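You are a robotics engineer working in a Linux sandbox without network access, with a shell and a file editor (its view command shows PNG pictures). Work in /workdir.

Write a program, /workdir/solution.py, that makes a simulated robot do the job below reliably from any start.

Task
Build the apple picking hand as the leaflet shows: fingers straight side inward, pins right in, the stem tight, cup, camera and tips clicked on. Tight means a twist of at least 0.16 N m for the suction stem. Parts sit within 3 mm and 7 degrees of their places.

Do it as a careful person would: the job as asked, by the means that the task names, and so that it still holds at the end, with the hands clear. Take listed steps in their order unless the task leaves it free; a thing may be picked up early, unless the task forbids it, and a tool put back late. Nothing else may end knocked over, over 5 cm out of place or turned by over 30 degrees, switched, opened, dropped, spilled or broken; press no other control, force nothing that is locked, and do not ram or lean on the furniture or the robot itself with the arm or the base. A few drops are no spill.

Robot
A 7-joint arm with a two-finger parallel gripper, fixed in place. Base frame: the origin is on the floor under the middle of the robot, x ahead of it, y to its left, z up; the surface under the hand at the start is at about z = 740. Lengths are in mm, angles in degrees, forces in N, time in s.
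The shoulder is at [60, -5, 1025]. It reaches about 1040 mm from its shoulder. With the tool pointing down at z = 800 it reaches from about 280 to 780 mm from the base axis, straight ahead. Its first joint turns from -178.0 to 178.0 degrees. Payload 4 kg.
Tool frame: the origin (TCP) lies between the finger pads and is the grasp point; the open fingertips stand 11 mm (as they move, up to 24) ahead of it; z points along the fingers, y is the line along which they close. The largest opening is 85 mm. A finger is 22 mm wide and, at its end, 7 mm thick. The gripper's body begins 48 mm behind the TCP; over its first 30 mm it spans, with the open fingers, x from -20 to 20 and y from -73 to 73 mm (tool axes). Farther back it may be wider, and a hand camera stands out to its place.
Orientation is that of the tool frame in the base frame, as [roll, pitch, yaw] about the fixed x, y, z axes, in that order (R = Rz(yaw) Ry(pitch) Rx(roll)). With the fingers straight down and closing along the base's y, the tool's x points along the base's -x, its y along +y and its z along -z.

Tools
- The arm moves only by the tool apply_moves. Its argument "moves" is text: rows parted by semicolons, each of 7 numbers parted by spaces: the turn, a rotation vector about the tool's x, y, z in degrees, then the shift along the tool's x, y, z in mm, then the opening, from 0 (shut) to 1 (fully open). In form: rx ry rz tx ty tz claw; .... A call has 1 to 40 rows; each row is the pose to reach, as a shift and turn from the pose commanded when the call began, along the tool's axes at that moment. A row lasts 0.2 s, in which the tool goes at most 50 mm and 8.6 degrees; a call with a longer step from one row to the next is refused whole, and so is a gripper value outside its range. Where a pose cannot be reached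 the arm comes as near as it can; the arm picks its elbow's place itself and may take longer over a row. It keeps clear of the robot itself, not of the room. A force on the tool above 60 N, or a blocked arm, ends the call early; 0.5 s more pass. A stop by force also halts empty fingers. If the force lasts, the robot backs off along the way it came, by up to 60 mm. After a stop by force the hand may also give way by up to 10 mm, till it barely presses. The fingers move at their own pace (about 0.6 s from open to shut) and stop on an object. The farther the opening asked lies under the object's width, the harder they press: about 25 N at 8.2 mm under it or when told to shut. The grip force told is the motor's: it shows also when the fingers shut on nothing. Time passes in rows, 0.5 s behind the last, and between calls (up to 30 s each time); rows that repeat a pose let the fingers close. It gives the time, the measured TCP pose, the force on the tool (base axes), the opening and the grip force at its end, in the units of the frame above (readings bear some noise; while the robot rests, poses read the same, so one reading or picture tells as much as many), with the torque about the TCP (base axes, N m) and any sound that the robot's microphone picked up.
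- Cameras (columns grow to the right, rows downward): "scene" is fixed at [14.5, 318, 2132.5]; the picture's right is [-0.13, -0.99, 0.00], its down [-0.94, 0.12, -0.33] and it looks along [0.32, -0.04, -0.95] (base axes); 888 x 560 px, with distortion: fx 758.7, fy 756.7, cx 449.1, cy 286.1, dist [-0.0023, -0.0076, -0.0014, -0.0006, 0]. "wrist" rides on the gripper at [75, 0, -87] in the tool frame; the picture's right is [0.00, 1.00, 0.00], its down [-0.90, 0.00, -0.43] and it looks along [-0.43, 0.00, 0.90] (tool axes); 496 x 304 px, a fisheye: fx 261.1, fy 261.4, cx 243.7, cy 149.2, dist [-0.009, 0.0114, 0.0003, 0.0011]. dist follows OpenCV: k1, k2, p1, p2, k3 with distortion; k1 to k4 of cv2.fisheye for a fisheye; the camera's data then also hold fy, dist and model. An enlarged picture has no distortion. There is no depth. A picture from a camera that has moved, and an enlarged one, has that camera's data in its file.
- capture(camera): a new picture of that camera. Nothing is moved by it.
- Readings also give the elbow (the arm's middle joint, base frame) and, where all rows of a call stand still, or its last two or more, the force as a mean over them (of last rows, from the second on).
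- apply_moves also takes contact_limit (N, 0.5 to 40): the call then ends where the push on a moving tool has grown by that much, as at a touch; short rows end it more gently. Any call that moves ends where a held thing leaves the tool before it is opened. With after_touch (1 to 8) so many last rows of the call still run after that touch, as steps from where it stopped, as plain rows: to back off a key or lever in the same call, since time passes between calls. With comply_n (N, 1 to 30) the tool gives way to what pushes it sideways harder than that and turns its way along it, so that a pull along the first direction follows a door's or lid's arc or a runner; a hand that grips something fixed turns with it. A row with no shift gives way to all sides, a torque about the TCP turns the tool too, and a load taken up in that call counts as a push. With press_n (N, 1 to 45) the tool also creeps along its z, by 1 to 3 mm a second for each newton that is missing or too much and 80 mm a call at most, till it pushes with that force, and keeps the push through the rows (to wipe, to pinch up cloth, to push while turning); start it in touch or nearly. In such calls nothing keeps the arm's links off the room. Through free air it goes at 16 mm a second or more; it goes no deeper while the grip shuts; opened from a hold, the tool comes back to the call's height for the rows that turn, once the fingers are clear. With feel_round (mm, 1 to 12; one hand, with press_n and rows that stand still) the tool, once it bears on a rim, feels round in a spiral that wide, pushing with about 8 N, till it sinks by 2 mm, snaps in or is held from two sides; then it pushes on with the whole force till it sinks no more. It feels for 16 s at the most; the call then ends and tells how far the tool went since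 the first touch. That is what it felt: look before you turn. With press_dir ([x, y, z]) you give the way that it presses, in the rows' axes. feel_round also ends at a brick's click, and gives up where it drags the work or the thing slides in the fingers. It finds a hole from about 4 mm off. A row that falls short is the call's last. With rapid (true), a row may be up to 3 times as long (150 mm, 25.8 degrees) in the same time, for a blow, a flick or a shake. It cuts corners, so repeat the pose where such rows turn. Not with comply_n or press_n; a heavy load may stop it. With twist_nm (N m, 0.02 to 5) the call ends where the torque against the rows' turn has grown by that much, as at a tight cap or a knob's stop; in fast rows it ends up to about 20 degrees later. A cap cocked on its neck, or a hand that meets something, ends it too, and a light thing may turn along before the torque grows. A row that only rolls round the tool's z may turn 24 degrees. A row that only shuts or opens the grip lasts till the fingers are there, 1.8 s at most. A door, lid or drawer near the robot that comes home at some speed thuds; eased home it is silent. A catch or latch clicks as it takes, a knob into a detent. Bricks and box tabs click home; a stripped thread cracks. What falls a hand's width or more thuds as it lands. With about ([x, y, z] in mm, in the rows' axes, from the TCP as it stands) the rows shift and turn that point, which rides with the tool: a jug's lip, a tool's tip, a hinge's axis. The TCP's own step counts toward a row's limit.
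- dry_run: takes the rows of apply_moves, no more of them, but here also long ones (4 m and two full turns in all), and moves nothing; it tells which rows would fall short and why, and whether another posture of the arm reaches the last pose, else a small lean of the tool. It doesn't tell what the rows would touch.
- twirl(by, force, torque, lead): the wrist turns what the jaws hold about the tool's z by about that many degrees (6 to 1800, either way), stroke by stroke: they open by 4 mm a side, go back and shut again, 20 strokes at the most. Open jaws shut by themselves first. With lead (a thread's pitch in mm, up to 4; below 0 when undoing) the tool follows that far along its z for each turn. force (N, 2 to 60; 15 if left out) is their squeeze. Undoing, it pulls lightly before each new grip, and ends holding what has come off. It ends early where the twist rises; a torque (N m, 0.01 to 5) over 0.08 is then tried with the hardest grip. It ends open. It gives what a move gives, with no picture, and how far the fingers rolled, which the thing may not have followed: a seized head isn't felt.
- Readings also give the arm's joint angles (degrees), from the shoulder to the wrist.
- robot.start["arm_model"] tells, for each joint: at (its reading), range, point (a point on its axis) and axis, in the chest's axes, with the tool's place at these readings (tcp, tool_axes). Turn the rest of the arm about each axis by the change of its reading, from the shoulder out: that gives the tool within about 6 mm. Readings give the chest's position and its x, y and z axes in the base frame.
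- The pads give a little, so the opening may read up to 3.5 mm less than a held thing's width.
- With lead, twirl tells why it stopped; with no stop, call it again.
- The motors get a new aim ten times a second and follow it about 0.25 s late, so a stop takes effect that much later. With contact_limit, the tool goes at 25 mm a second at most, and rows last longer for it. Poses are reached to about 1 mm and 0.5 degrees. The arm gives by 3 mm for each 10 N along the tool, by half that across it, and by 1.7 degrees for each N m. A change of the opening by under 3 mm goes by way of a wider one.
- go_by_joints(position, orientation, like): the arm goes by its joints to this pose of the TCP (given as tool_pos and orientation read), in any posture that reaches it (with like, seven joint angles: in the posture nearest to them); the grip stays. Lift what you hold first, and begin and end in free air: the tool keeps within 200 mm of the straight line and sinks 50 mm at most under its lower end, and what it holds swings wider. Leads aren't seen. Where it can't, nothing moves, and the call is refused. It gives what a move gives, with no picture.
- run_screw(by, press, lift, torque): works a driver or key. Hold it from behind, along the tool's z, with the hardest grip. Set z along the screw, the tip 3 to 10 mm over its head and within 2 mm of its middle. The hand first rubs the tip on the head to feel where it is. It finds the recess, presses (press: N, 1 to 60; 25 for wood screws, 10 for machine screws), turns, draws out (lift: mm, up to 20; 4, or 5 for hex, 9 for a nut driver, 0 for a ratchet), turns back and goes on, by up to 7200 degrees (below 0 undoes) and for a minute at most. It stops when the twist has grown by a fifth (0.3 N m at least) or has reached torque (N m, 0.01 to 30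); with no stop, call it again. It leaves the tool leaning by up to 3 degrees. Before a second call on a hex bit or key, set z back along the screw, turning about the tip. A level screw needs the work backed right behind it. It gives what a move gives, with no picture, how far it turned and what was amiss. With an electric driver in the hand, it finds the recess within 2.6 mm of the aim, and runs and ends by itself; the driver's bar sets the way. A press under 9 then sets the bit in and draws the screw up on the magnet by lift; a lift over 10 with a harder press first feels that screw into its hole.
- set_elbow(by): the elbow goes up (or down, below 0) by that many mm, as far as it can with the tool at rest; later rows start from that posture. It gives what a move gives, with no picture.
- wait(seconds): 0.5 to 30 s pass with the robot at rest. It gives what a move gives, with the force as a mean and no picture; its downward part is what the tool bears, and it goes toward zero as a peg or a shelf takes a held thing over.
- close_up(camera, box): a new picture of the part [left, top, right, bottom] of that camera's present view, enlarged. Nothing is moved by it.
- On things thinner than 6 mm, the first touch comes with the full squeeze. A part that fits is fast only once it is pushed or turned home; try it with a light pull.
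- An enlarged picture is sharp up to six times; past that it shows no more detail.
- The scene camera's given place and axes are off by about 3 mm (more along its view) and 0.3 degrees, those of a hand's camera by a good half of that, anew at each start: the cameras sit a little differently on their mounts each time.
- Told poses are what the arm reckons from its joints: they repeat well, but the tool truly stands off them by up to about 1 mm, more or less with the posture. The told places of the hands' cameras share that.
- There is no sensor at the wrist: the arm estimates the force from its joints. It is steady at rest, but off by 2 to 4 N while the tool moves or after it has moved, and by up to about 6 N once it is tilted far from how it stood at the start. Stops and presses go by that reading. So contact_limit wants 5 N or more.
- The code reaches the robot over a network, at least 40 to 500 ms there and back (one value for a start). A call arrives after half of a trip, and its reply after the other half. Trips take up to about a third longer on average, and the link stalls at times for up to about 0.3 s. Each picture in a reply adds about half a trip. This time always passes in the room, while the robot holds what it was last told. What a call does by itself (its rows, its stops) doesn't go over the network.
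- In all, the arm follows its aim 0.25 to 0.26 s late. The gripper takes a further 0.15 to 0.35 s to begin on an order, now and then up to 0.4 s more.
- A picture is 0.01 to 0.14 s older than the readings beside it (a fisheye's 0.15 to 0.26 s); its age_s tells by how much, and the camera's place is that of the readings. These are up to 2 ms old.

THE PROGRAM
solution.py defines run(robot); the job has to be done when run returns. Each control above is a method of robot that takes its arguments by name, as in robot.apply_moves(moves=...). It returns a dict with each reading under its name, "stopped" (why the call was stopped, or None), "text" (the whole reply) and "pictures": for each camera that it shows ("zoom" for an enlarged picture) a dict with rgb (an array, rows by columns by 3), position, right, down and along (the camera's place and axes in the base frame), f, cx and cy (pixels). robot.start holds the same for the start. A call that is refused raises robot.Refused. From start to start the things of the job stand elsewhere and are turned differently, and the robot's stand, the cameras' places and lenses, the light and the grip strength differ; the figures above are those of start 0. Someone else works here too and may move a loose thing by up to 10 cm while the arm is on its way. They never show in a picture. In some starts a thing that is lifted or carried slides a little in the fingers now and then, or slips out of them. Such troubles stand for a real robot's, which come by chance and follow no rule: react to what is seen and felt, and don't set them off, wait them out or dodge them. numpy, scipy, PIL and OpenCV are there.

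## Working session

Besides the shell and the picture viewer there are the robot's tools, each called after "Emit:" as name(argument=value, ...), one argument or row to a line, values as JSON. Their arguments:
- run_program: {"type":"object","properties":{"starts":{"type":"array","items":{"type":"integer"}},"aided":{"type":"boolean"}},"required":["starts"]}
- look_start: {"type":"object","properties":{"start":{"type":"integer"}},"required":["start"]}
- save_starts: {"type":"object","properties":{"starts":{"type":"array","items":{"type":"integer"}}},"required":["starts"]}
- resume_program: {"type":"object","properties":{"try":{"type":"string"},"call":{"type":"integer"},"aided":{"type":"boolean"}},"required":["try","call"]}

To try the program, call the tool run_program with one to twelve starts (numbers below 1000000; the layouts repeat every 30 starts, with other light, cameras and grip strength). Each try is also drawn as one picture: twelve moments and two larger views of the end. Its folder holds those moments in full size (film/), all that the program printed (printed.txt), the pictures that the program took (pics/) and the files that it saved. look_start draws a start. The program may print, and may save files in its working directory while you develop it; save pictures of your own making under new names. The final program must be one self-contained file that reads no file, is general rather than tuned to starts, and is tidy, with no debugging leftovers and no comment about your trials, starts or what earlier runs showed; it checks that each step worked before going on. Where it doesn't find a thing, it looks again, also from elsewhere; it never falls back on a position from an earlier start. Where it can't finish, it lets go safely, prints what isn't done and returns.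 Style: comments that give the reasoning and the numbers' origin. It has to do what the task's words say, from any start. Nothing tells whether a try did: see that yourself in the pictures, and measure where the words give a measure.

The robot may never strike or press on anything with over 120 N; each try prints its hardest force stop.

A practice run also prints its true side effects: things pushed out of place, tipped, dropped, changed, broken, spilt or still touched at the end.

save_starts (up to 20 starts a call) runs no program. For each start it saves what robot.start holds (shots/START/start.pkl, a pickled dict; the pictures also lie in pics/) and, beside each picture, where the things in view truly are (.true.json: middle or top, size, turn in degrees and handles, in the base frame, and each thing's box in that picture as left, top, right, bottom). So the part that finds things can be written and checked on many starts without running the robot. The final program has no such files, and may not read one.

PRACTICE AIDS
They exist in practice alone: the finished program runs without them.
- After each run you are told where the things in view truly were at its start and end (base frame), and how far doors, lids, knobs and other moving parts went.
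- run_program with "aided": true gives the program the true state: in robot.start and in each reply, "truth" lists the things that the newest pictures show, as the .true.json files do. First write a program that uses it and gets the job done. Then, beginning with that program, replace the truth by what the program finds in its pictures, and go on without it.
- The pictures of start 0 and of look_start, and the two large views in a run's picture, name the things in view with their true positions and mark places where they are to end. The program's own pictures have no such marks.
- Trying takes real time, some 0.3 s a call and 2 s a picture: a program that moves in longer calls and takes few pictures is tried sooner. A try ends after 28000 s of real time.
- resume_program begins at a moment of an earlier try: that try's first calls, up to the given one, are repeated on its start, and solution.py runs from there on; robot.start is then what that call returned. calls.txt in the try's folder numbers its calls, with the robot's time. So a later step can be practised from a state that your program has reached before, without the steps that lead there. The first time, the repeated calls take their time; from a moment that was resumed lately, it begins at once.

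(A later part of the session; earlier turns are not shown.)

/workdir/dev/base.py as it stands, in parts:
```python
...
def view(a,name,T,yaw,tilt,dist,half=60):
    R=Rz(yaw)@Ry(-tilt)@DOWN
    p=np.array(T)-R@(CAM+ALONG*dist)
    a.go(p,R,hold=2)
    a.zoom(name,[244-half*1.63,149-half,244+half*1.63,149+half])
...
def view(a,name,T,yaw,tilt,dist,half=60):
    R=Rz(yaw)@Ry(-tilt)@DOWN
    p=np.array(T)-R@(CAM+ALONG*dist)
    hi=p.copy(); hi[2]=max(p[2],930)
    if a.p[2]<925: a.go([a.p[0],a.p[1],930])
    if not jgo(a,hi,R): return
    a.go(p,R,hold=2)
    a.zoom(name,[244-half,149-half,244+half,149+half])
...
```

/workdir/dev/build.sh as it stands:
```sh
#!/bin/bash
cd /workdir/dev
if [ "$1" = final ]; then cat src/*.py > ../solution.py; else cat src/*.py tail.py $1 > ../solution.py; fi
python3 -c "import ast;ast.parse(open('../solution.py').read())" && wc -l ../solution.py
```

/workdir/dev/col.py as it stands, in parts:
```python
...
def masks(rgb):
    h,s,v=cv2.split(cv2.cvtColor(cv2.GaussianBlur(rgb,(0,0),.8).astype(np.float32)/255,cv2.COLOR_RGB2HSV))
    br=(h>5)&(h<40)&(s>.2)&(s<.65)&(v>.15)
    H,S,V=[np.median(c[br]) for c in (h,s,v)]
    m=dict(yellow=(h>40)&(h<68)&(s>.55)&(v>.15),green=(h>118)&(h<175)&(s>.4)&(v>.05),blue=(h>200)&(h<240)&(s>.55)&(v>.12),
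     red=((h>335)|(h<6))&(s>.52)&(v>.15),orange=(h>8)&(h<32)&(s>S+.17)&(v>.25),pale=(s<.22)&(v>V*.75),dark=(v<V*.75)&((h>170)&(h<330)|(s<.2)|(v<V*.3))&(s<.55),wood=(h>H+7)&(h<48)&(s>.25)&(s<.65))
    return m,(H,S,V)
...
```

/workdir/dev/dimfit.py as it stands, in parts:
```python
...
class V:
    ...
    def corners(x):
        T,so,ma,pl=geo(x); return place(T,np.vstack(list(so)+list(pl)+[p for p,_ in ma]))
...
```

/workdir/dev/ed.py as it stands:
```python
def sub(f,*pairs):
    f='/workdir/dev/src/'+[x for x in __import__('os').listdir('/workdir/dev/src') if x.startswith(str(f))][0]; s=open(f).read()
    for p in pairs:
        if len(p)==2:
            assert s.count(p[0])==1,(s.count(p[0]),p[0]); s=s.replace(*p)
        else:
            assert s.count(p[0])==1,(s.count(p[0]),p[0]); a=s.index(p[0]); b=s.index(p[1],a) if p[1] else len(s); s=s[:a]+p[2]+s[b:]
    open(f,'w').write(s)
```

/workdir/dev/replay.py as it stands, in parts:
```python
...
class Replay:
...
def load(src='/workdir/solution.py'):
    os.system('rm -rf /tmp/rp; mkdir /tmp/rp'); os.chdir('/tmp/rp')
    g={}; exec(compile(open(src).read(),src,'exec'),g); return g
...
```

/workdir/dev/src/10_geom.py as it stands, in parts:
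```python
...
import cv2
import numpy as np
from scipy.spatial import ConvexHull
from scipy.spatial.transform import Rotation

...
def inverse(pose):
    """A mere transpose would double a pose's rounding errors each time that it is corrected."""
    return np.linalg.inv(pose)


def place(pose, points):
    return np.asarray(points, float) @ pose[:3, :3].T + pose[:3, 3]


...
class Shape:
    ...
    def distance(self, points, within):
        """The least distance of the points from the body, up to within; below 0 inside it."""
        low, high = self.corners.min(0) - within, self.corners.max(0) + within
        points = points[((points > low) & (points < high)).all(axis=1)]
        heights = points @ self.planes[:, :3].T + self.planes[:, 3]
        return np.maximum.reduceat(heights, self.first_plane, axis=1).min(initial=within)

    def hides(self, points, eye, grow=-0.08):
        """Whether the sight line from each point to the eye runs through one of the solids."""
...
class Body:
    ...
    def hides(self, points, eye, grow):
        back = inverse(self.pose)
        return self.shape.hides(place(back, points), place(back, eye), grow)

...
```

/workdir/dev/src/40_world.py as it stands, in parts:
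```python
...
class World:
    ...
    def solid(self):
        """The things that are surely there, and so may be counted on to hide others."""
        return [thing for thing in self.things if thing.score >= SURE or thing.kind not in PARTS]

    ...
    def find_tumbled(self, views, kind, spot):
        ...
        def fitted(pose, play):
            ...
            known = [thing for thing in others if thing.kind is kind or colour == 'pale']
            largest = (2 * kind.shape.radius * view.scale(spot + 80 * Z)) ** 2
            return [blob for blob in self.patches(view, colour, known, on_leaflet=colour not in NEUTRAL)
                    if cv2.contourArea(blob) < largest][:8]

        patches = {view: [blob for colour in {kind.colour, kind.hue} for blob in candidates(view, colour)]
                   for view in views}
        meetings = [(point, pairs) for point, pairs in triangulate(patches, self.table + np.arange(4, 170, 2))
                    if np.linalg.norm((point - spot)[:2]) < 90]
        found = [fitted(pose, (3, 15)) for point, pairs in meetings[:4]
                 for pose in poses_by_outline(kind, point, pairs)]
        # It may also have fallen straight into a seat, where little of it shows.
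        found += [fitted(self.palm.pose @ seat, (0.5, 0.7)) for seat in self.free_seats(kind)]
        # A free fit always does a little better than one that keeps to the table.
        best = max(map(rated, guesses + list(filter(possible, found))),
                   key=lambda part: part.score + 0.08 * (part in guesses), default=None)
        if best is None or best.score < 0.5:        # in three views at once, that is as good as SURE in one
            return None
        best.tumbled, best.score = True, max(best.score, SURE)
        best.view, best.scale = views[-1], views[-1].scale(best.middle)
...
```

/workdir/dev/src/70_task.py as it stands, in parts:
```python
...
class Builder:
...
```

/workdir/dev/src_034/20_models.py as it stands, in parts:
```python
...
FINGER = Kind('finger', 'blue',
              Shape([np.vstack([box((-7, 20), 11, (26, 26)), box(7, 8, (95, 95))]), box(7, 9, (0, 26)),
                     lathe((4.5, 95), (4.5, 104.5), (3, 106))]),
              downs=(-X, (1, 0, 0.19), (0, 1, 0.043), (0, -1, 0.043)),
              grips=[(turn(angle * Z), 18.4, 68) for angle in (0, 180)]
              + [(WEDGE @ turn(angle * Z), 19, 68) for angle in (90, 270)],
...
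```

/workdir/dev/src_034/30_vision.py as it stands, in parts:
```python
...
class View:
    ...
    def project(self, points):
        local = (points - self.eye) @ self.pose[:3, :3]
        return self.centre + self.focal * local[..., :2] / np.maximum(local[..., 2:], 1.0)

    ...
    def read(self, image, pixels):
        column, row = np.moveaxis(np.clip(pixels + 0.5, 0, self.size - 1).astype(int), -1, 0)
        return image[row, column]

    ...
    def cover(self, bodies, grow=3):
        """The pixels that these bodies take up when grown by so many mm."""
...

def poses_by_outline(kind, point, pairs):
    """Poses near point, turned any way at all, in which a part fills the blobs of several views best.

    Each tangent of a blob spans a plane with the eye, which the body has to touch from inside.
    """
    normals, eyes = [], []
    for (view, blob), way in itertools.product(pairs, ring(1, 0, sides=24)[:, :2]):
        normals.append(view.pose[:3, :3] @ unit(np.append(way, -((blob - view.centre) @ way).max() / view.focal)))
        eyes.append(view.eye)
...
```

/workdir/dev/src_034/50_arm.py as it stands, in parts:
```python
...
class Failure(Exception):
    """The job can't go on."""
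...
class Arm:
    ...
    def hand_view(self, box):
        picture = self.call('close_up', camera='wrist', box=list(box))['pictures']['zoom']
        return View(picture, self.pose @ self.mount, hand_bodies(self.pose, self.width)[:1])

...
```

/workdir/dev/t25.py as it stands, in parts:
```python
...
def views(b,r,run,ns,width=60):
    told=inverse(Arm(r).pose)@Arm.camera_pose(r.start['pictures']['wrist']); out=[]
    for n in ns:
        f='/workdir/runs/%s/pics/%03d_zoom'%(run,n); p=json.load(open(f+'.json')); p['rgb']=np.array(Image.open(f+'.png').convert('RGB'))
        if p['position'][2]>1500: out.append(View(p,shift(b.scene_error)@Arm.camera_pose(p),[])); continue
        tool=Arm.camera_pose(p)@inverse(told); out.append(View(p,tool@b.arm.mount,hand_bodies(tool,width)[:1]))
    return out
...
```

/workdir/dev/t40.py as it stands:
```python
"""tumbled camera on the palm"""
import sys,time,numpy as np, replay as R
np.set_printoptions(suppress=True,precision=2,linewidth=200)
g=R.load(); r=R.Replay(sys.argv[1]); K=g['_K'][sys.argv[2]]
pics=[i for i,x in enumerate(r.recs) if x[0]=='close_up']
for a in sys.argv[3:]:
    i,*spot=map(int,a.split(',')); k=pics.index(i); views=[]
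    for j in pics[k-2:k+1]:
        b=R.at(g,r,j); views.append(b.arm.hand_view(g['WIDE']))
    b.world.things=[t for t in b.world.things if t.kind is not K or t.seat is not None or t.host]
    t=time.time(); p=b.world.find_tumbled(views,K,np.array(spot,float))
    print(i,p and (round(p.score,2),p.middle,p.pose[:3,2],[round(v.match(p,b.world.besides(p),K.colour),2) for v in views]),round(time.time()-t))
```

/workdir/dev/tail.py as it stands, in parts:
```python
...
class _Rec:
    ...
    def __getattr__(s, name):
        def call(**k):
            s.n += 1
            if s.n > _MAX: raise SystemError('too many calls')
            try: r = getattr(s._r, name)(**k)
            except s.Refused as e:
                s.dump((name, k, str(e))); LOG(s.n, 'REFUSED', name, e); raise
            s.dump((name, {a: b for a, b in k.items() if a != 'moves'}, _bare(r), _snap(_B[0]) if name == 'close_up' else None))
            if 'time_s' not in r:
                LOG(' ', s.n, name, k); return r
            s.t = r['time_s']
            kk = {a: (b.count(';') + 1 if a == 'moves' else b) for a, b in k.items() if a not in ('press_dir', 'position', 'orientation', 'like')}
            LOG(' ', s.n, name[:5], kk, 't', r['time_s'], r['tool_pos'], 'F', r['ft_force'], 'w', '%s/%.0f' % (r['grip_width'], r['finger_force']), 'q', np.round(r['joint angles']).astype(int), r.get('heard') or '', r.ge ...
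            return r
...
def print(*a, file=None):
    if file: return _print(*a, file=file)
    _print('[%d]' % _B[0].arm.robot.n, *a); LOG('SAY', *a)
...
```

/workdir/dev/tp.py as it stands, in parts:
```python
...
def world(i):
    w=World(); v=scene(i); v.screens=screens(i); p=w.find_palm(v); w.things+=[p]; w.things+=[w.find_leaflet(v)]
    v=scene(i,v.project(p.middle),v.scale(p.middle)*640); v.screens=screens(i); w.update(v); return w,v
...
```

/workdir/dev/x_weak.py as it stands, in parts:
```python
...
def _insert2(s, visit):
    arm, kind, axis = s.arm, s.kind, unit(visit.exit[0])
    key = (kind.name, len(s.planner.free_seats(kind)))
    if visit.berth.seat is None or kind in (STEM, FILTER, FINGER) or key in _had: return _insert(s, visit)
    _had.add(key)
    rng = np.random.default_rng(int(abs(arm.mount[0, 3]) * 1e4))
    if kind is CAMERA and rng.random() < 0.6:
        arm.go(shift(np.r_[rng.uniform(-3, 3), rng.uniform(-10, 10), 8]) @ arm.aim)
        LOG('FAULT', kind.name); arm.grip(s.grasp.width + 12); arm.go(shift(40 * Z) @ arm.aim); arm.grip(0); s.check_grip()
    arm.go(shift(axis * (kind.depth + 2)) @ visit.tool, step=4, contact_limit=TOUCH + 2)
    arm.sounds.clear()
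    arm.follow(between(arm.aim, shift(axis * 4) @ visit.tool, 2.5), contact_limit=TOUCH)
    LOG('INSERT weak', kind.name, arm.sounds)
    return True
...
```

View /workdir/pics/m.png

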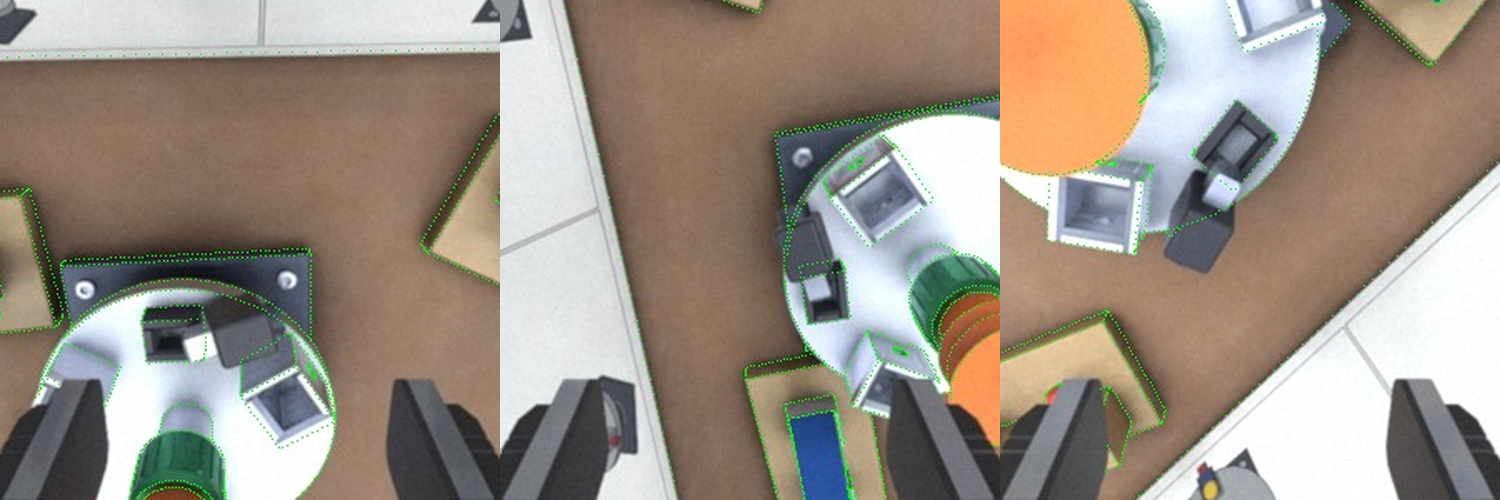

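```bash
cd /workdir/dev; grep -n "def distance" -A9 src/10_geom.py | tail -12; grep -n "def project" -A22 src/30_vision.py; python3 - <<'E'
from ed import sub
sub(10,('''import numpy as np
''','''import numpy as np
from scipy import ndimage
'''))
sub(30,('''def poses_by_outline(kind, point, pairs):''','''def carve(views, colour, ground, others):
    """The same as triangulate gives, for the largest lump of free space that has this colour in all the views.

    That parts a thing from those of its own colour behind it. ground is a point of the table near by.
    """
    points = ground + np.mgrid[-90:90:2, -90:90:2, 1:100:2].T
    filled = np.all([view.read(view.masks[colour], view.project(points)) for view in views], axis=0)
    for other in others:
        filled[filled] = other.shape.distance(place(inverse(other.pose), points[filled]), 3) > 0
    labels, count = ndimage.label(ndimage.binary_opening(filled, np.ones((4, 4, 4))))
    if not count:
        return []
    lump = points[labels == np.bincount(labels[labels > 0]).argmax()]
    return [(lump.mean(axis=0), [(view, cv2.convexHull(np.float32(view.project(lump)))[:, 0]) for view in views])]


def poses_by_outline(kind, point, pairs):'''))
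sub(40,('''                    if np.linalg.norm((point - spot)[:2]) < 90]
        found = [fitted(pose, (3, 15)) for point, pairs in meetings[:4]
                 for pose in poses_by_outline(kind, point, pairs)]
''','''                    if np.linalg.norm((point - spot)[:2]) < 90][:4]
        meetings += carve(views, kind.hue, spot * (1, 1, 0) + Z * self.table, others)
        found = [fitted(pose, (3, 15)) for point, pairs in meetings for pose in poses_by_outline(kind, point, pairs)]
'''))
E
./build.sh; (python3 t40.py 035_start44 camera 172,601,110,781 180,647,137,801 195,601,110,781 234,696,135,759 243,660,182,753 203,692,367,753 211,608,-43,761 219,599,-218,751;  python3 t40.py 036_start34 camera 128,722,183,757 138,713,169,759 )| sed 's/np.float64//g'
```

```text
171:    def distance(self, points, within):
172-        """The least distance of the points from the body, up to within; below 0 inside it."""
173-        low, high = self.corners.min(0) - within, self.corners.max(0) + within
174-        points = points[((points > low) & (points < high)).all(axis=1)]
175-        heights = points @ self.planes[:, :3].T + self.planes[:, 3]
176-        return np.maximum.reduceat(heights, self.first_plane, axis=1).min(initial=within)
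177-
178-    def hides(self, points, eye, grow=-0.08):
179-        """Whether the sight line from each point to the eye runs through one of the solids."""
180-        hidden = np.linalg.norm(np.cross(self.middle - eye, unit(points - eye)), axis=1) < self.radius + 3
79:    def project(self, points):
80-        local = (points - self.eye) @ self.pose[:3, :3]
81-        return self.centre + self.focal * local[..., :2] / np.maximum(local[..., 2:], 1.0)
82-
83-    def cast(self, pixel, height):
84-        """The point at that height which shows at this pixel."""
85-        ray = self.pose[:3, :3] @ np.append((pixel - self.centre) / self.focal, 1)
86-        return self.eye + ray * (height - self.eye[2]) / min(ray[2], -0.05)
87-
88-    def scale(self, point):
89-        """Pixels per mm at this point."""
90-        return self.focal / np.linalg.norm(point - self.eye)
91-
92-    def frames(self, pixels):
93-        return ((pixels > 3) & (pixels < self.size - 4)).all(axis=-1)
94-
95-    def read(self, image, pixels):
96-        column, row = np.moveaxis(np.clip(pixels + 0.5, 0, self.size - 1).astype(int), -1, 0)
97-        return image[row, column]
98-
99-    def hull(self, points):
100-        """The convex polygon of pixels that these points span, or None if they are behind the camera."""
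101-        points = points[(points - self.eye) @ self.pose[:3, 2] > 15]
2423 ../solution.py
172 (0.6, array([646.52, 136.77, 801.3 ]), array([ 0.12,  0.87, -0.47]), [(0.5), (0.59), (0.41)]) 7
180 None 10
195 None 10
234 None 0
243 None 7
203 None 9
211 None 5
219 None 1
128 None 8
138 None 9
```

```bash
cd /workdir/dev; python3 - <<'E'
from ed import sub
sub(10,('''    def distance(self, points, within):
        """The least distance of the points from the body, up to within; below 0 inside it."""
''','''    def hides(self, points, eye, grow=-0.08):
        """Whether the sight line from each point to the eye runs through one''','''    def distances(self, points):
        """How far each point is from the body; below 0 inside it."""
        heights = points @ self.planes[:, :3].T + self.planes[:, 3]
        return np.maximum.reduceat(heights, self.first_plane, axis=1).min(axis=1)

    def distance(self, points, within):
        """The least of these distances, up to within."""
        low, high = self.corners.min(0) - within, self.corners.max(0) + within
        return self.distances(points[((points > low) & (points < high)).all(axis=1)]).min(initial=within)

'''))
sub(30,('''    filled = np.all([view.read(view.masks[colour], view.project(points)) for view in views], axis=0)
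''','''    filled = np.all([view.read(view.masks[colour] & ~view.cover(view.screens), view.project(points))
                     for view in views], axis=0)
'''),('''other.shape.distance(place(inverse(other.pose), points[filled]), 3) > 0''','''other.shape.distances(place(inverse(other.pose), points[filled])) > 0'''))
E
./build.sh; (python3 t40.py 035_start44 camera 172,601,110,781 180,647,137,801 195,601,110,781 234,696,135,759 243,660,182,753 203,692,367,753 211,608,-43,761 219,599,-218,751;  python3 t40.py 036_start34 camera 128,722,183,757 138,713,169,759 )| sed 's/np.float64//g'
```

```text
2427 ../solution.py
172 (0.6, array([646.52, 136.77, 801.3 ]), array([ 0.12,  0.87, -0.47]), [(0.5), (0.59), (0.41)]) 9
180 ((0.73), array([645.85, 131.32, 805.22]), array([ 0.11,  0.97, -0.2 ]), [(0.73), (0.6), (0.88)]) 12
195 None 12
234 ((0.68), array([645.65, 131.83, 805.33]), array([ 0.1 ,  0.98, -0.17]), [(0.89), (0.5), (0.64)]) 3
243 ((0.68), array([645.54, 130.88, 805.16]), array([ 0.1 ,  0.98, -0.2 ]), [(0.64), (0.66), (0.76)]) 10
203 None 9
211 None 5
219 None 1
128 ((0.74), array([699.99, 188.69, 807.28]), array([ 0.18, -0.96, -0.21]), [(0.6), (0.81), (0.8)]) 11
138 ((0.71), array([699.94, 188.77, 807.22]), array([ 0.18, -0.96, -0.21]), [(0.83), (0.54), (0.77)]) 12
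```

```bash
cd /workdir/dev; cat > t41.py <<'E'
import sys,time,numpy as np, replay as R
from scipy import ndimage
np.set_printoptions(suppress=True,precision=1,linewidth=200)
g=R.load(); r=R.Replay(sys.argv[1]); K=g['_K'][sys.argv[2]]
pics=[i for i,x in enumerate(r.recs) if x[0]=='close_up']
for a in sys.argv[3:]:
    i,*spot=map(int,a.split(',')); k=pics.index(i); views=[]
    for j in pics[k-2:k+1]:
        b=R.at(g,r,j); views.append(b.arm.hand_view(g['WIDE']))
    b.world.things=[t for t in b.world.things if t.kind is not K or t.seat is not None or t.host]
    points = np.array([*spot[:2],b.world.table]) + np.mgrid[-90:90:2, -90:90:2, 1:100:2].T
    filled = np.all([v.read(v.masks[K.hue] & ~v.cover(v.screens), v.project(points)) for v in views], axis=0)
    print(filled.sum(), [bool(v.read(v.masks[K.hue], v.project(np.array([646,136,805.])))) for v in views])
    for other in b.world.solid(): filled[filled] = other.shape.distances(g['place'](g['inverse'](other.pose), points[filled])) > 0
    for s in (3,4):
        labels, count = ndimage.label(ndimage.binary_opening(filled, np.ones((s,s,s))))
        print(i,s,[((labels==n).sum(),points[labels==n].mean(0),np.ptp(points[labels==n],axis=0)) for n in range(1,count+1)])
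E
python3 t41.py 035_start44 camera 172,601,110,781 180,647,137,801 195,601,110,781 | sed 's/np.int64//g; s/array//g'
```

```text
2315 [True, True, True]
172 3 [((63), ([649.  , 109.14, 767.01]), ([ 4.,  6., 10.])), ((77), ([648.19, 122.49, 774.39]), ([ 6.,  6., 10.])), ((36), ([655.  , 142.  , 782.87]), ([4., 4., 6.])), ((431), ([644.95, 136.03, 801.24]), ([14., 20., 24.])), ((92), ([644.07, 109.07, 811.7 ]), ([ 6.,  6., 12.]))]
172 4 [((64), ([646.  , 135.  , 796.87]), ([6., 6., 6.]))]
4569 [True, True, True]
180 3 [((162), ([654.78, 118.78, 751.65]), ([ 6., 20., 10.])), ((93), ([649.52, 161.  , 755.23]), ([ 6.,  4., 16.])), ((244), ([643.9 , 112.85, 772.05]), ([ 8., 18., 16.])), ((106), ([653.43, 139.6 , 774.29]), ([ 8.,  6., 12.])), ((36), ([645.  , 155.  , 782.87]), ([4., 4., 6.])), ((1263), ([646.03, 136.16, 808.32]), ([18., 20., 38.])), ((105), ([645.57, 108.6 , 808.39]), ([ 8.,  8., 10.]))]
180 4 [((1182), ([645.81, 136.09, 808.17]), ([18., 20., 34.]))]
2477 [True, True, True]
195 3 [((126), ([646.9 , 108.43, 772.63]), ([ 8.,  8., 16.])), ((90), ([649.  , 122.  , 773.27]), ([ 4.,  8., 14.])), ((637), ([647.45, 138.18, 799.24]), ([20., 22., 36.])), ((117), ([645.17, 108.72, 810.32]), ([ 8.,  8., 14.]))]
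195 4 [((64), ([646.  , 135.  , 796.87]), ([6., 6., 6.]))]
```

```bash
cd /workdir/dev; sed -i 's/np.ones((4, 4, 4))/np.ones((3, 3, 3))/' src/30_vision.py; ./build.sh; (python3 t40.py 035_start44 camera 172,601,110,781 180,647,137,801 195,601,110,781 234,696,135,759 243,660,182,753 203,692,367,753 211,608,-43,761 219,599,-218,751;  python3 t40.py 036_start34 camera 128,722,183,757 138,713,169,759; python3 t40.py 035_start46 camera 211,223,-233,756 359,600,11,781 370,673,-6,756;  python3 t40.py 036_start33 camera 133,691,183,747 179,450,29,757 187,444,50,747; python3 t40.py 036_start33 "air filter" 23,551,-113,752 )| sed 's/np.float64//g'; cat tt.py | head -40
```

```text
2427 ../solution.py
172 (0.6, array([647.33, 134.72, 798.95]), array([0.55, 0.83, 0.11]), [(0.36), (0.67), (0.52)]) 10
180 ((0.73), array([645.85, 131.32, 805.23]), array([ 0.11,  0.97, -0.2 ]), [(0.73), (0.6), (0.88)]) 12
195 (0.6, array([648.09, 133.3 , 803.76]), array([0.16, 0.99, 0.06]), [(0.72), (0.35), (0.49)]) 13
234 ((0.68), array([645.65, 131.81, 805.36]), array([ 0.1 ,  0.98, -0.17]), [(0.89), (0.51), (0.65)]) 3
243 ((0.69), array([645.55, 130.87, 805.16]), array([ 0.1 ,  0.98, -0.2 ]), [(0.64), (0.67), (0.76)]) 9
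203 None 8
211 None 4
219 None 1
128 None 9
138 (0.6, array([700.65, 185.56, 806.88]), array([ 0.17, -0.98,  0.14]), [(0.65), (0.39), (0.68)]) 10
211 None 0
359 ((0.83), array([644.87,  10.81, 812.6 ]), array([-0.,  0.,  1.]), [(0.8), (0.87), (0.83)]) 11
370 ((0.93), array([644.95,  10.85, 812.62]), array([-0.  ,  0.01,  1.  ]), [(0.97), (0.95), (0.87)]) 11
133 None 10
179 ((0.71), array([443.56,  50.1 , 745.45]), array([-0.3 ,  0.95, -0.02]), [(0.73), (0.58), (0.84)]) 2
187 ((0.69), array([444.11,  49.74, 745.98]), array([-0.31,  0.95,  0.02]), [(0.75), (0.55), (0.76)]) 2
23 None 1
import sys,time,numpy as np
from replay import *
def case(g,run,n):
    r=Replay(run); idx=[i for i in r.zoom if i<=n][-3:]; views=[]
    for i in idx:
        b=at(g,r,i); views.append(b.arm.hand_view(g['WIDE'])); del g['_B'][1:]
    b=at(g,r,min(i for i in r.zoom if i>n)); b.world.things=[t for t in b.world.things if not t.tumbled or t.seat is not None]
    return b,views
CASES=[('017_start60',340,'FINGER',(515,423,812)),('017_start62',285,'FINGER',(584,411,768)),('017_start62',450,'FINGER',(550,525,763)),
('017_start63',854,'FINGER',(510,439,758)),('017_start67',715,'FINGER',(665,220,762)),('017_start64',122,'CAMERA',(773,-35,756)),
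('017_start62',624,'PIN',(622,145,759)),('017_start61',272,'FINGER',(630,245,810)),('017_start61',292,'FINGER',(630,245,810)),
('017_start63',176,'FILTER',(560,234,798)),('017_start65',45,'FILTER',(547,93,804)),('017_start66',180,'STEM',(528,64,759)),('017_start66',381,'CAMERA',(597,167,822)),('017_start61',115,'CUP',(659,112,763))]
if __name__=='__main__':
    g=load(); import os,shutil
    for k in map(int,sys.argv[1:]) if sys.argv[1:] else range(len(CASES)):
        run,n,kind,true=CASES[k]; b,views=case(g,run,n); t=time.time()
        p=b.world.find_tumbled(views,g[kind],np.array([true[0]+15,true[1]-10,760.]))
        print(k,run,kind,p and ('%.2f'%p.score,(p.middle-true).round(),p.pose[:3,2]),'%.0fs'%(time.time()-t),flush=True)
        for j in range(3): shutil.copy('v%03d_tum%d.jpg'%(g['_B'][0].arm.robot.n,j),'/workdir/pics/t%d_%d.jpg'%(k,j))
```

```bash
cd /workdir/dev; python3 - <<'E'
from ed import sub
sub(30,('''    labels, count = ndimage.label(''','''def poses_by_outline''','''    for width in (3, 4):        # necks of under so many cells don't join lumps
        labels, count = ndimage.label(ndimage.binary_opening(filled, np.ones((width,) * 3)))
        if count:
            lump = points[labels == np.bincount(labels[labels > 0]).argmax()]
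            yield lump.mean(axis=0), [(view, cv2.convexHull(np.float32(view.project(lump)))[:, 0]) for view in views]


'''))
E
./build.sh; (python3 t40.py 036_start34 camera 128,722,183,757 138,713,169,759 | sed 's/np.float64//g'); python3 tt.py; awk 'length>120{print FILENAME": "FNR}' src/*.py; sed -i 's/rng.random() < 0.6/rng.random() < 0.55/' x_weak.py; cat >> x_weak.py <<'E'
_fa = Builder.fit_all
def _fa2(s, kind):
    if kind is FINGER and int(abs(s.arm.mount[0, 3]) * 1e4) % 4: raise Failure('enough')
    _fa(s, kind)
Builder.fit_all = _fa2
E
./build.sh x_weak.py
```

```text
2427 ../solution.py
128 ((0.74), array([699.99, 188.69, 807.28]), array([ 0.18, -0.96, -0.21]), [(0.6), (0.81), (0.8)]) 12
138 ((0.71), array([699.94, 188.77, 807.22]), array([ 0.18, -0.96, -0.21]), [(0.83), (0.54), (0.77)]) 12
0 017_start60 FINGER None 13s
1 017_start62 FINGER ('0.91', array([-5., -0., -2.]), array([-0.99,  0.16,  0.  ])) 11s
2 017_start62 FINGER ('0.93', array([ 0., -0.,  1.]), array([-0.94, -0.02, -0.35])) 11s
3 017_start63 FINGER ('0.92', array([ 0., -0.,  0.]), array([-0.85,  0.46, -0.24])) 11s
4 017_start67 FINGER ('0.94', array([ 1.,  1., -1.]), array([-0.86, -0.37, -0.35])) 12s
5 017_start64 CAMERA ('0.86', array([-1.,  1., -1.]), array([0.52, 0.52, 0.67])) 7s
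6 017_start62 PIN ('0.86', array([ 0., -0.,  0.]), array([-0.64, -0.77, -0.  ])) 5s
7 017_start61 FINGER ('0.86', array([ 4., -8., 32.]), array([0.52, 0.06, 0.85])) 10s
8 017_start61 FINGER ('0.86', array([ 4., -8., 33.]), array([0.52, 0.06, 0.85])) 9s
9 017_start63 FILTER ('0.78', array([ 2.,  2., -0.]), array([ 0.86, -0.51, -0.01])) 3s
10 017_start65 FILTER ('0.84', array([ 0., -0., -0.]), array([ 0.02, -0.01,  1.  ])) 3s
11 017_start66 STEM ('0.69', array([-4., -2.,  7.]), array([-0.67, -0.74, -0.09])) 5s
12 017_start66 CAMERA ('0.85', array([-1., -1., -4.]), array([0.05, 0.34, 0.94])) 12s
13 017_start61 CUP ('0.89', array([-0.,  1.,  0.]), array([ 0.48,  0.  , -0.88])) 9s
2456 ../solution.py
```

Emit:
run_program(
  starts=[28,23,30,34,35,36,37,38],
)

```text
start 28: the program ran to its end; ended at 504 s after 175 calls; force stops 0; side effects: none; picture: runs/037_start28/film.png
truly, at the start (base frame, mm): picker finger middle [656.0, 571.0, 805.0], turned -94.0 degrees; locking pin middle [739.0, 187.0, 774.0], turned -97.0 degrees; picker finger middle [653.0, 521.0, 805.0], turned -94.0 degrees; locking pin middle [733.0, 138.0, 774.0], turned -97.0 degrees; picker finger middle [650.0, 471.0, 805.0], turned -94.0 degrees; locking pin middle [727.0, 88.0, 774.0], turned -97.0 degrees; air filter middle [631.0, 404.0, 753.0], turned 84.0 degrees; finger tip middle [587.0, 181.0, 752.0], turned 130.0 degrees; finger tip middle [532.0, 272.0, 752.0], turned -53.0 degrees; finger tip middle [487.0, 462.0, 752.0], turned 169.0 degrees; suction stem middle [629.0, 64.0, 758.0], turned 13.0 degrees; suction cup middle [436.0, 72.0, 759.0], turned 107.0 degrees; camera module middle [700.0, -76.0, 757.0], turned 4.0 degrees; camera holder middle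 [650.0, -70.0, 752.0], turned -90.0 degrees
truly, at the end (base frame, mm): picker finger middle [656.0, 571.0, 805.0], turned -94.0 degrees; locking pin middle [739.0, 187.0, 774.0], turned -97.0 degrees; picker finger middle [653.0, 521.0, 805.0], turned -94.0 degrees; locking pin middle [733.0, 138.0, 774.0], turned -97.0 degrees; picker finger middle [650.0, 471.0, 805.0], turned -94.0 degrees; locking pin middle [727.0, 88.0, 774.0], turned -97.0 degrees; finger tip middle [587.0, 181.0, 752.0], turned 130.0 degrees; finger tip middle [532.0, 272.0, 752.0], turned -53.0 degrees; finger tip middle [487.0, 462.0, 752.0], turned 169.0 degrees; suction stem middle [650.0, 260.0, 835.0], turned 39.0 degrees; suction cup middle [650.0, 260.0, 861.0], turned -66.0 degrees; camera module middle [695.0, 261.0, 811.0], turned 91.0 degrees; leaflet middle [913.0, 213.0, 873.0], turned -83.0 degrees; pin holder middle [728.0, 138.0, 762.0], turned -97.0 degrees; finger holder middle [654.0, 528.0, 754.0], turned -94.0 degrees; camera holder middle [650.0, -70.0, 752.0], turned -90.0 degrees
Gave up, since enough. Not done: finger, pin, finger tip.

start 23: the program ran to its end; ended at 435 s after 150 calls; force stops 0; side effects: none; picture: runs/037_start23/film.png
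truly, at the start (base frame, mm): picker finger middle [805.0, -206.0, 805.0], turned -127.0 degrees; locking pin middle [608.0, -449.0, 774.0], turned -156.0 degrees; picker finger middle [775.0, -246.0, 805.0], turned -127.0 degrees; locking pin middle [562.0, -469.0, 774.0], turned -156.0 degrees; picker finger middle [745.0, -286.0, 805.0], turned -127.0 degrees; locking pin middle [517.0, -489.0, 774.0], turned -156.0 degrees; air filter middle [621.0, -192.0, 753.0], turned -140.0 degrees; finger tip middle [512.0, -196.0, 752.0], turned -120.0 degrees; finger tip middle [664.0, -262.0, 752.0], turned -129.0 degrees; finger tip middle [583.0, -109.0, 752.0], turned -73.0 degrees; suction stem middle [476.0, -347.0, 758.0], turned 97.0 degrees; suction cup middle [459.0, -589.0, 759.0], turned 134.0 degrees; camera module middle [284.0, -532.0, 757.0], turned -22.0 degrees
truly, at the end (base frame, mm): picker finger middle [805.0, -206.0, 805.0], turned -127.0 degrees; locking pin middle [608.0, -449.0, 774.0], turned -156.0 degrees; picker finger middle [775.0, -246.0, 805.0], turned -127.0 degrees; locking pin middle [562.0, -469.0, 774.0], turned -156.0 degrees; picker finger middle [745.0, -286.0, 805.0], turned -127.0 degrees; locking pin middle [517.0, -489.0, 774.0], turned -156.0 degrees; finger tip middle [512.0, -196.0, 752.0], turned -120.0 degrees; finger tip middle [664.0, -262.0, 752.0], turned -129.0 degrees; finger tip middle [583.0, -109.0, 752.0], turned -73.0 degrees; suction stem middle [573.0, -347.0, 835.0], turned 98.0 degrees; suction cup middle [573.0, -347.0, 861.0], turned 134.0 degrees; camera module middle [605.0, -378.0, 812.0], turned 45.0 degrees; pin holder middle [560.0, -464.0, 762.0], turned -156.0 degrees; leaflet middle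 [805.0, -478.0, 873.0], turned -131.0 degrees; finger holder middle [779.0, -241.0, 754.0], turned -127.0 degrees; camera holder middle [339.0, -580.0, 752.0], turned -135.0 degrees
Gave up, since enough. Not done: finger, pin, finger tip.

start 30: the program ran to its end; ended at 357 s after 138 calls; force stops 0; side effects: none; picture: runs/037_start30/film.png
truly, at the start (base frame, mm): picker finger middle [519.0, 498.0, 805.0], turned -92.0 degrees; locking pin middle [586.0, 164.0, 774.0], turned -61.0 degrees; picker finger middle [517.0, 448.0, 805.0], turned -92.0 degrees; locking pin middle [610.0, 120.0, 774.0], turned -61.0 degrees; picker finger middle [515.0, 398.0, 805.0], turned -92.0 degrees; locking pin middle [634.0, 76.0, 774.0], turned -61.0 degrees; air filter middle [492.0, -91.0, 753.0], turned -81.0 degrees; finger tip middle [455.0, 357.0, 752.0], turned 74.0 degrees; finger tip middle [349.0, 472.0, 752.0], turned 50.0 degrees; finger tip middle [444.0, 593.0, 752.0], turned 154.0 degrees; suction stem middle [476.0, 182.0, 758.0], turned 55.0 degrees; suction cup middle [452.0, 13.0, 759.0], turned 34.0 degrees; camera module middle [615.0, -27.0, 757.0], turned 41.0 degrees; finger holder middle [518.0, 454.0, 754.0], turned -92.0 degrees
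truly, at the end (base frame, mm): picker finger middle [519.0, 498.0, 805.0], turned -92.0 degrees; locking pin middle [586.0, 164.0, 774.0], turned -61.0 degrees; picker finger middle [517.0, 448.0, 805.0], turned -92.0 degrees; locking pin middle [610.0, 120.0, 774.0], turned -61.0 degrees; picker finger middle [515.0, 398.0, 805.0], turned -92.0 degrees; locking pin middle [634.0, 76.0, 774.0], turned -61.0 degrees; finger tip middle [455.0, 357.0, 752.0], turned 74.0 degrees; finger tip middle [349.0, 472.0, 752.0], turned 50.0 degrees; finger tip middle [444.0, 593.0, 752.0], turned 154.0 degrees; suction stem middle [550.0, 310.0, 835.0], turned 55.0 degrees; suction cup middle [550.0, 310.0, 861.0], turned 36.0 degrees; camera module middle [595.0, 311.0, 812.0], turned 90.0 degrees; leaflet middle [794.0, 180.0, 873.0], turned -93.0 degrees; finger holder middle [518.0, 454.0, 754.0], turned -92.0 degrees; pin holder middle [606.0, 118.0, 762.0], turned -61.0 degrees; camera holder middle [550.0, -20.0, 752.0], turned -90.0 degrees
Gave up, since enough. Not done: finger, pin, finger tip.

start 34: the program ran to its end; ended at 722 s after 265 calls; force stops 0; side effects: none; picture: runs/037_start34/film.png
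truly, at the start (base frame, mm): picker finger middle [699.0, 395.0, 805.0], turned -86.0 degrees; locking pin middle [724.0, 68.0, 774.0], turned -117.0 degrees; picker finger middle [702.0, 345.0, 805.0], turned -86.0 degrees; locking pin middle [702.0, 23.0, 774.0], turned -117.0 degrees; picker finger middle [706.0, 296.0, 805.0], turned -86.0 degrees; locking pin middle [679.0, -21.0, 774.0], turned -117.0 degrees; air filter middle [578.0, 137.0, 753.0], turned -164.0 degrees; finger tip middle [613.0, 290.0, 752.0], turned -177.0 degrees; finger tip middle [586.0, 338.0, 752.0], turned -164.0 degrees; finger tip middle [550.0, 517.0, 752.0], turned 90.0 degrees; suction stem middle [506.0, 185.0, 758.0], turned 79.0 degrees; suction cup middle [464.0, 6.0, 759.0], turned 85.0 degrees; camera module middle [754.0, -137.0, 757.0], turned -14.0 degrees; camera holder middle [650.0, -120.0, 752.0], turned -90.0 degrees; pin holder middle [697.0, 25.0, 762.0], turned -117.0 degrees
truly, at the end (base frame, mm): picker finger middle [699.0, 395.0, 805.0], turned -86.0 degrees; locking pin middle [724.0, 68.0, 774.0], turned -117.0 degrees; picker finger middle [702.0, 345.0, 805.0], turned -86.0 degrees; locking pin middle [702.0, 23.0, 774.0], turned -117.0 degrees; picker finger middle [706.0, 296.0, 805.0], turned -86.0 degrees; locking pin middle [679.0, -21.0, 774.0], turned -117.0 degrees; finger tip middle [613.0, 290.0, 752.0], turned -177.0 degrees; finger tip middle [586.0, 338.0, 752.0], turned -164.0 degrees; finger tip middle [550.0, 517.0, 752.0], turned 90.0 degrees; suction stem middle [650.0, 210.0, 835.0], turned 82.0 degrees; suction cup middle [650.0, 210.0, 861.0], turned 87.0 degrees; camera module middle [695.0, 211.0, 811.0], turned -90.0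 degrees; leaflet middle [881.0, 171.0, 873.0], turned -92.0 degrees; finger holder middle [702.0, 352.0, 754.0], turned -86.0 degrees; pin holder middle [697.0, 25.0, 762.0], turned -117.0 degrees; camera holder middle [650.0, -120.0, 752.0], turned -90.0 degrees
Gave up, since enough. Not done: finger, pin, finger tip.

start 35: the program ran to its end; ended at 335 s after 122 calls; force stops 0; side effects: none; picture: runs/037_start35/film.png
truly, at the start (base frame, mm): picker finger middle [621.0, 375.0, 805.0], turned -75.0 degrees; locking pin middle [599.0, -28.0, 774.0], turned -67.0 degrees; picker finger middle [633.0, 327.0, 805.0], turned -75.0 degrees; locking pin middle [619.0, -74.0, 774.0], turned -67.0 degrees; picker finger middle [646.0, 278.0, 805.0], turned -75.0 degrees; locking pin middle [639.0, -120.0, 774.0], turned -67.0 degrees; air filter middle [470.0, 12.0, 753.0], turned 55.0 degrees; finger tip middle [519.0, 8.0, 752.0], turned 39.0 degrees; finger tip middle [547.0, 196.0, 752.0], turned -19.0 degrees; finger tip middle [513.0, 322.0, 752.0], turned 172.0 degrees; suction stem middle [358.0, 59.0, 758.0], turned 23.0 degrees; suction cup middle [443.0, -92.0, 759.0], turned -119.0 degrees; camera module middle [441.0, 84.0, 757.0], turned 105.0 degrees; finger holder middle [631.0, 333.0, 754.0], turned -75.0 degrees
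truly, at the end (base frame, mm): picker finger middle [621.0, 375.0, 805.0], turned -75.0 degrees; locking pin middle [599.0, -28.0, 774.0], turned -67.0 degrees; picker finger middle [633.0, 327.0, 805.0], turned -75.0 degrees; locking pin middle [619.0, -74.0, 774.0], turned -67.0 degrees; picker finger middle [646.0, 278.0, 805.0], turned -75.0 degrees; locking pin middle [639.0, -120.0, 774.0], turned -67.0 degrees; finger tip middle [519.0, 8.0, 752.0], turned 39.0 degrees; finger tip middle [547.0, 196.0, 752.0], turned -19.0 degrees; finger tip middle [513.0, 322.0, 752.0], turned 172.0 degrees; suction stem middle [550.0, 110.0, 835.0], turned 25.0 degrees; suction cup middle [550.0, 110.0, 861.0], turned -119.0 degrees; camera module middle [596.0, 110.0, 815.0], turned -90.0 degrees; leaflet middle [819.0, 110.0, 873.0], turned -89.0 degrees; pin holder middle [615.0, -76.0, 762.0], turned -67.0 degrees; finger holder middle [631.0, 333.0, 754.0], turned -75.0 degrees; camera holder middle [550.0, -220.0, 752.0], turned -90.0 degrees
Gave up, since enough. Not done: finger, pin, finger tip.

start 36: the program ran to its end; ended at 459 s after 165 calls; force stops 0; side effects: none; picture: runs/037_start36/film.png
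truly, at the start (base frame, mm): picker finger middle [647.0, 421.0, 805.0], turned -109.0 degrees; locking pin middle [564.0, 69.0, 774.0], turned -54.0 degrees; picker finger middle [630.0, 374.0, 805.0], turned -109.0 degrees; locking pin middle [594.0, 29.0, 774.0], turned -54.0 degrees; picker finger middle [614.0, 326.0, 805.0], turned -109.0 degrees; locking pin middle [623.0, -11.0, 774.0], turned -54.0 degrees; air filter middle [416.0, 193.0, 753.0], turned 91.0 degrees; finger tip middle [401.0, 307.0, 752.0], turned -35.0 degrees; finger tip middle [521.0, 355.0, 752.0], turned 19.0 degrees; finger tip middle [515.0, 417.0, 752.0], turned 26.0 degrees; suction stem middle [407.0, 76.0, 758.0], turned 88.0 degrees; suction cup middle [346.0, -78.0, 759.0], turned 46.0 degrees; camera module middle [615.0, -160.0, 757.0], turned -133.0 degrees; camera holder middle [550.0, -170.0, 752.0], turned -90.0 degrees; pin holder middle [590.0, 26.0, 762.0], turned -54.0 degrees
truly, at the end (base frame, mm): picker finger middle [647.0, 421.0, 805.0], turned -109.0 degrees; locking pin middle [564.0, 69.0, 774.0], turned -54.0 degrees; picker finger middle [630.0, 374.0, 805.0], turned -109.0 degrees; locking pin middle [594.0, 29.0, 774.0], turned -54.0 degrees; picker finger middle [614.0, 326.0, 805.0], turned -109.0 degrees; locking pin middle [623.0, -11.0, 774.0], turned -54.0 degrees; finger tip middle [401.0, 307.0, 752.0], turned -35.0 degrees; finger tip middle [521.0, 355.0, 752.0], turned 19.0 degrees; finger tip middle [515.0, 417.0, 752.0], turned 26.0 degrees; suction stem middle [550.0, 160.0, 835.0], turned 88.0 degrees; suction cup middle [550.0, 160.0, 861.0], turned 45.0 degrees; camera module middle [595.0, 160.0, 812.0], turned 90.0 degrees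; pin holder middle [590.0, 26.0, 762.0], turned -54.0 degrees; leaflet middle [831.0, 211.0, 873.0], turned -99.0 degrees; finger holder middle [632.0, 380.0, 754.0], turned -109.0 degrees; camera holder middle [550.0, -170.0, 752.0], turned -90.0 degrees
Gave up, since enough. Not done: finger, pin, finger tip.

start 37: the program ran to its end; ended at 873 s after 390 calls; force stops 0; side effects: none; picture: runs/037_start37/film.png
truly, at the start (base frame, mm): picker finger middle [717.0, 243.0, 805.0], turned -65.0 degrees; locking pin middle [695.0, -102.0, 774.0], turned -84.0 degrees; picker finger middle [738.0, 198.0, 805.0], turned -65.0 degrees; locking pin middle [700.0, -151.0, 774.0], turned -84.0 degrees; picker finger middle [759.0, 153.0, 805.0], turned -65.0 degrees; locking pin middle [706.0, -201.0, 774.0], turned -84.0 degrees; air filter middle [661.0, -18.0, 753.0], turned -83.0 degrees; finger tip middle [570.0, 223.0, 752.0], turned 123.0 degrees; finger tip middle [508.0, 119.0, 752.0], turned -90.0 degrees; finger tip middle [573.0, 150.0, 752.0], turned -47.0 degrees; suction stem middle [738.0, 28.0, 758.0], turned -90.0 degrees; suction cup middle [615.0, -121.0, 759.0], turned -80.0 degrees; camera module middle [549.0, -34.0, 757.0], turned 43.0 degrees
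truly, at the end (base frame, mm): picker finger middle [676.0, 15.0, 845.0], turned -60.0 degrees; locking pin middle [597.0, 60.0, 802.0], turned -90.0 degrees; picker finger middle [598.0, 60.0, 845.0], turned -180.0 degrees; locking pin middle [677.0, 14.0, 802.0], turned 31.0 degrees; picker finger middle [677.0, 106.0, 845.0], turned 60.0 degrees; locking pin middle [677.0, 106.0, 802.0], turned 149.0 degrees; finger tip middle [673.0, 21.0, 899.0], turned 116.0 degrees; finger tip middle [673.0, 100.0, 899.0], turned -90.0 degrees; finger tip middle [604.0, 60.0, 899.0], turned -47.0 degrees; suction stem middle [650.0, 60.0, 835.0], turned -83.0 degrees; suction cup middle [650.0, 60.0, 861.0], turned -80.0 degrees; camera module middle [696.0, 60.0, 812.0], turned 90.0 degrees; leaflet middle [924.0, 55.0, 873.0], turned -93.0 degrees; pin holder middle [696.0, -152.0, 762.0], turned -84.0 degrees; finger holder middle [735.0, 204.0, 754.0], turned -65.0 degrees; camera holder middle [650.0, -270.0, 752.0], turned -90.0 degrees

start 38: the program ran to its end; ended at 1059 s after 452 calls; force stops 0; side effects: none; picture: runs/037_start38/film.png
truly, at the start (base frame, mm): picker finger middle [831.0, -81.0, 805.0], turned -111.0 degrees; locking pin middle [571.0, -478.0, 774.0], turned -138.0 degrees; picker finger middle [812.0, -128.0, 805.0], turned -111.0 degrees; locking pin middle [534.0, -512.0, 774.0], turned -138.0 degrees; picker finger middle [794.0, -175.0, 805.0], turned -111.0 degrees; locking pin middle [497.0, -545.0, 774.0], turned -138.0 degrees; air filter middle [568.0, -229.0, 753.0], turned 177.0 degrees; finger tip middle [566.0, -170.0, 752.0], turned 106.0 degrees; finger tip middle [624.0, -62.0, 752.0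], turned -45.0 degrees; finger tip middle [731.0, -201.0, 752.0], turned 171.0 degrees; suction stem middle [585.0, -382.0, 758.0], turned 81.0 degrees; suction cup middle [294.0, -339.0, 759.0], turned 64.0 degrees; camera module middle [478.0, -305.0, 757.0], turned 103.0 degrees; pin holder middle [531.0, -508.0, 762.0], turned -138.0 degrees; camera holder middle [410.0, -509.0, 752.0], turned -135.0 degrees
truly, at the end (base frame, mm): picker finger middle [630.0, -327.0, 845.0], turned -105.0 degrees; locking pin middle [695.0, -262.0, 802.0], turned 107.0 degrees; picker finger middle [694.0, -262.0, 845.0], turned 15.0 degrees; locking pin middle [606.0, -238.0, 802.0], turned -134.0 degrees; picker finger middle [606.0, -239.0, 845.0], turned 135.0 degrees; finger tip middle [611.0, -243.0, 899.0], turned 106.0 degrees; finger tip middle [632.0, -321.0, 899.0], turned -45.0 degrees; finger tip middle [688.0, -264.0, 899.0], turned 140.0 degrees; suction stem middle [643.0, -276.0, 835.0], turned 85.0 degrees; suction cup middle [643.0, -276.0, 861.0], turned 63.0 degrees; camera module middle [675.0, -308.0, 812.0], turned 45.0 degrees; leaflet middle [885.0, -394.0, 873.0], turned -116.0 degrees; finger holder middle [814.0, -123.0, 754.0], turned -111.0 degrees; pin holder middle [531.0, -509.0, 762.0], turned -138.0 degrees
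```

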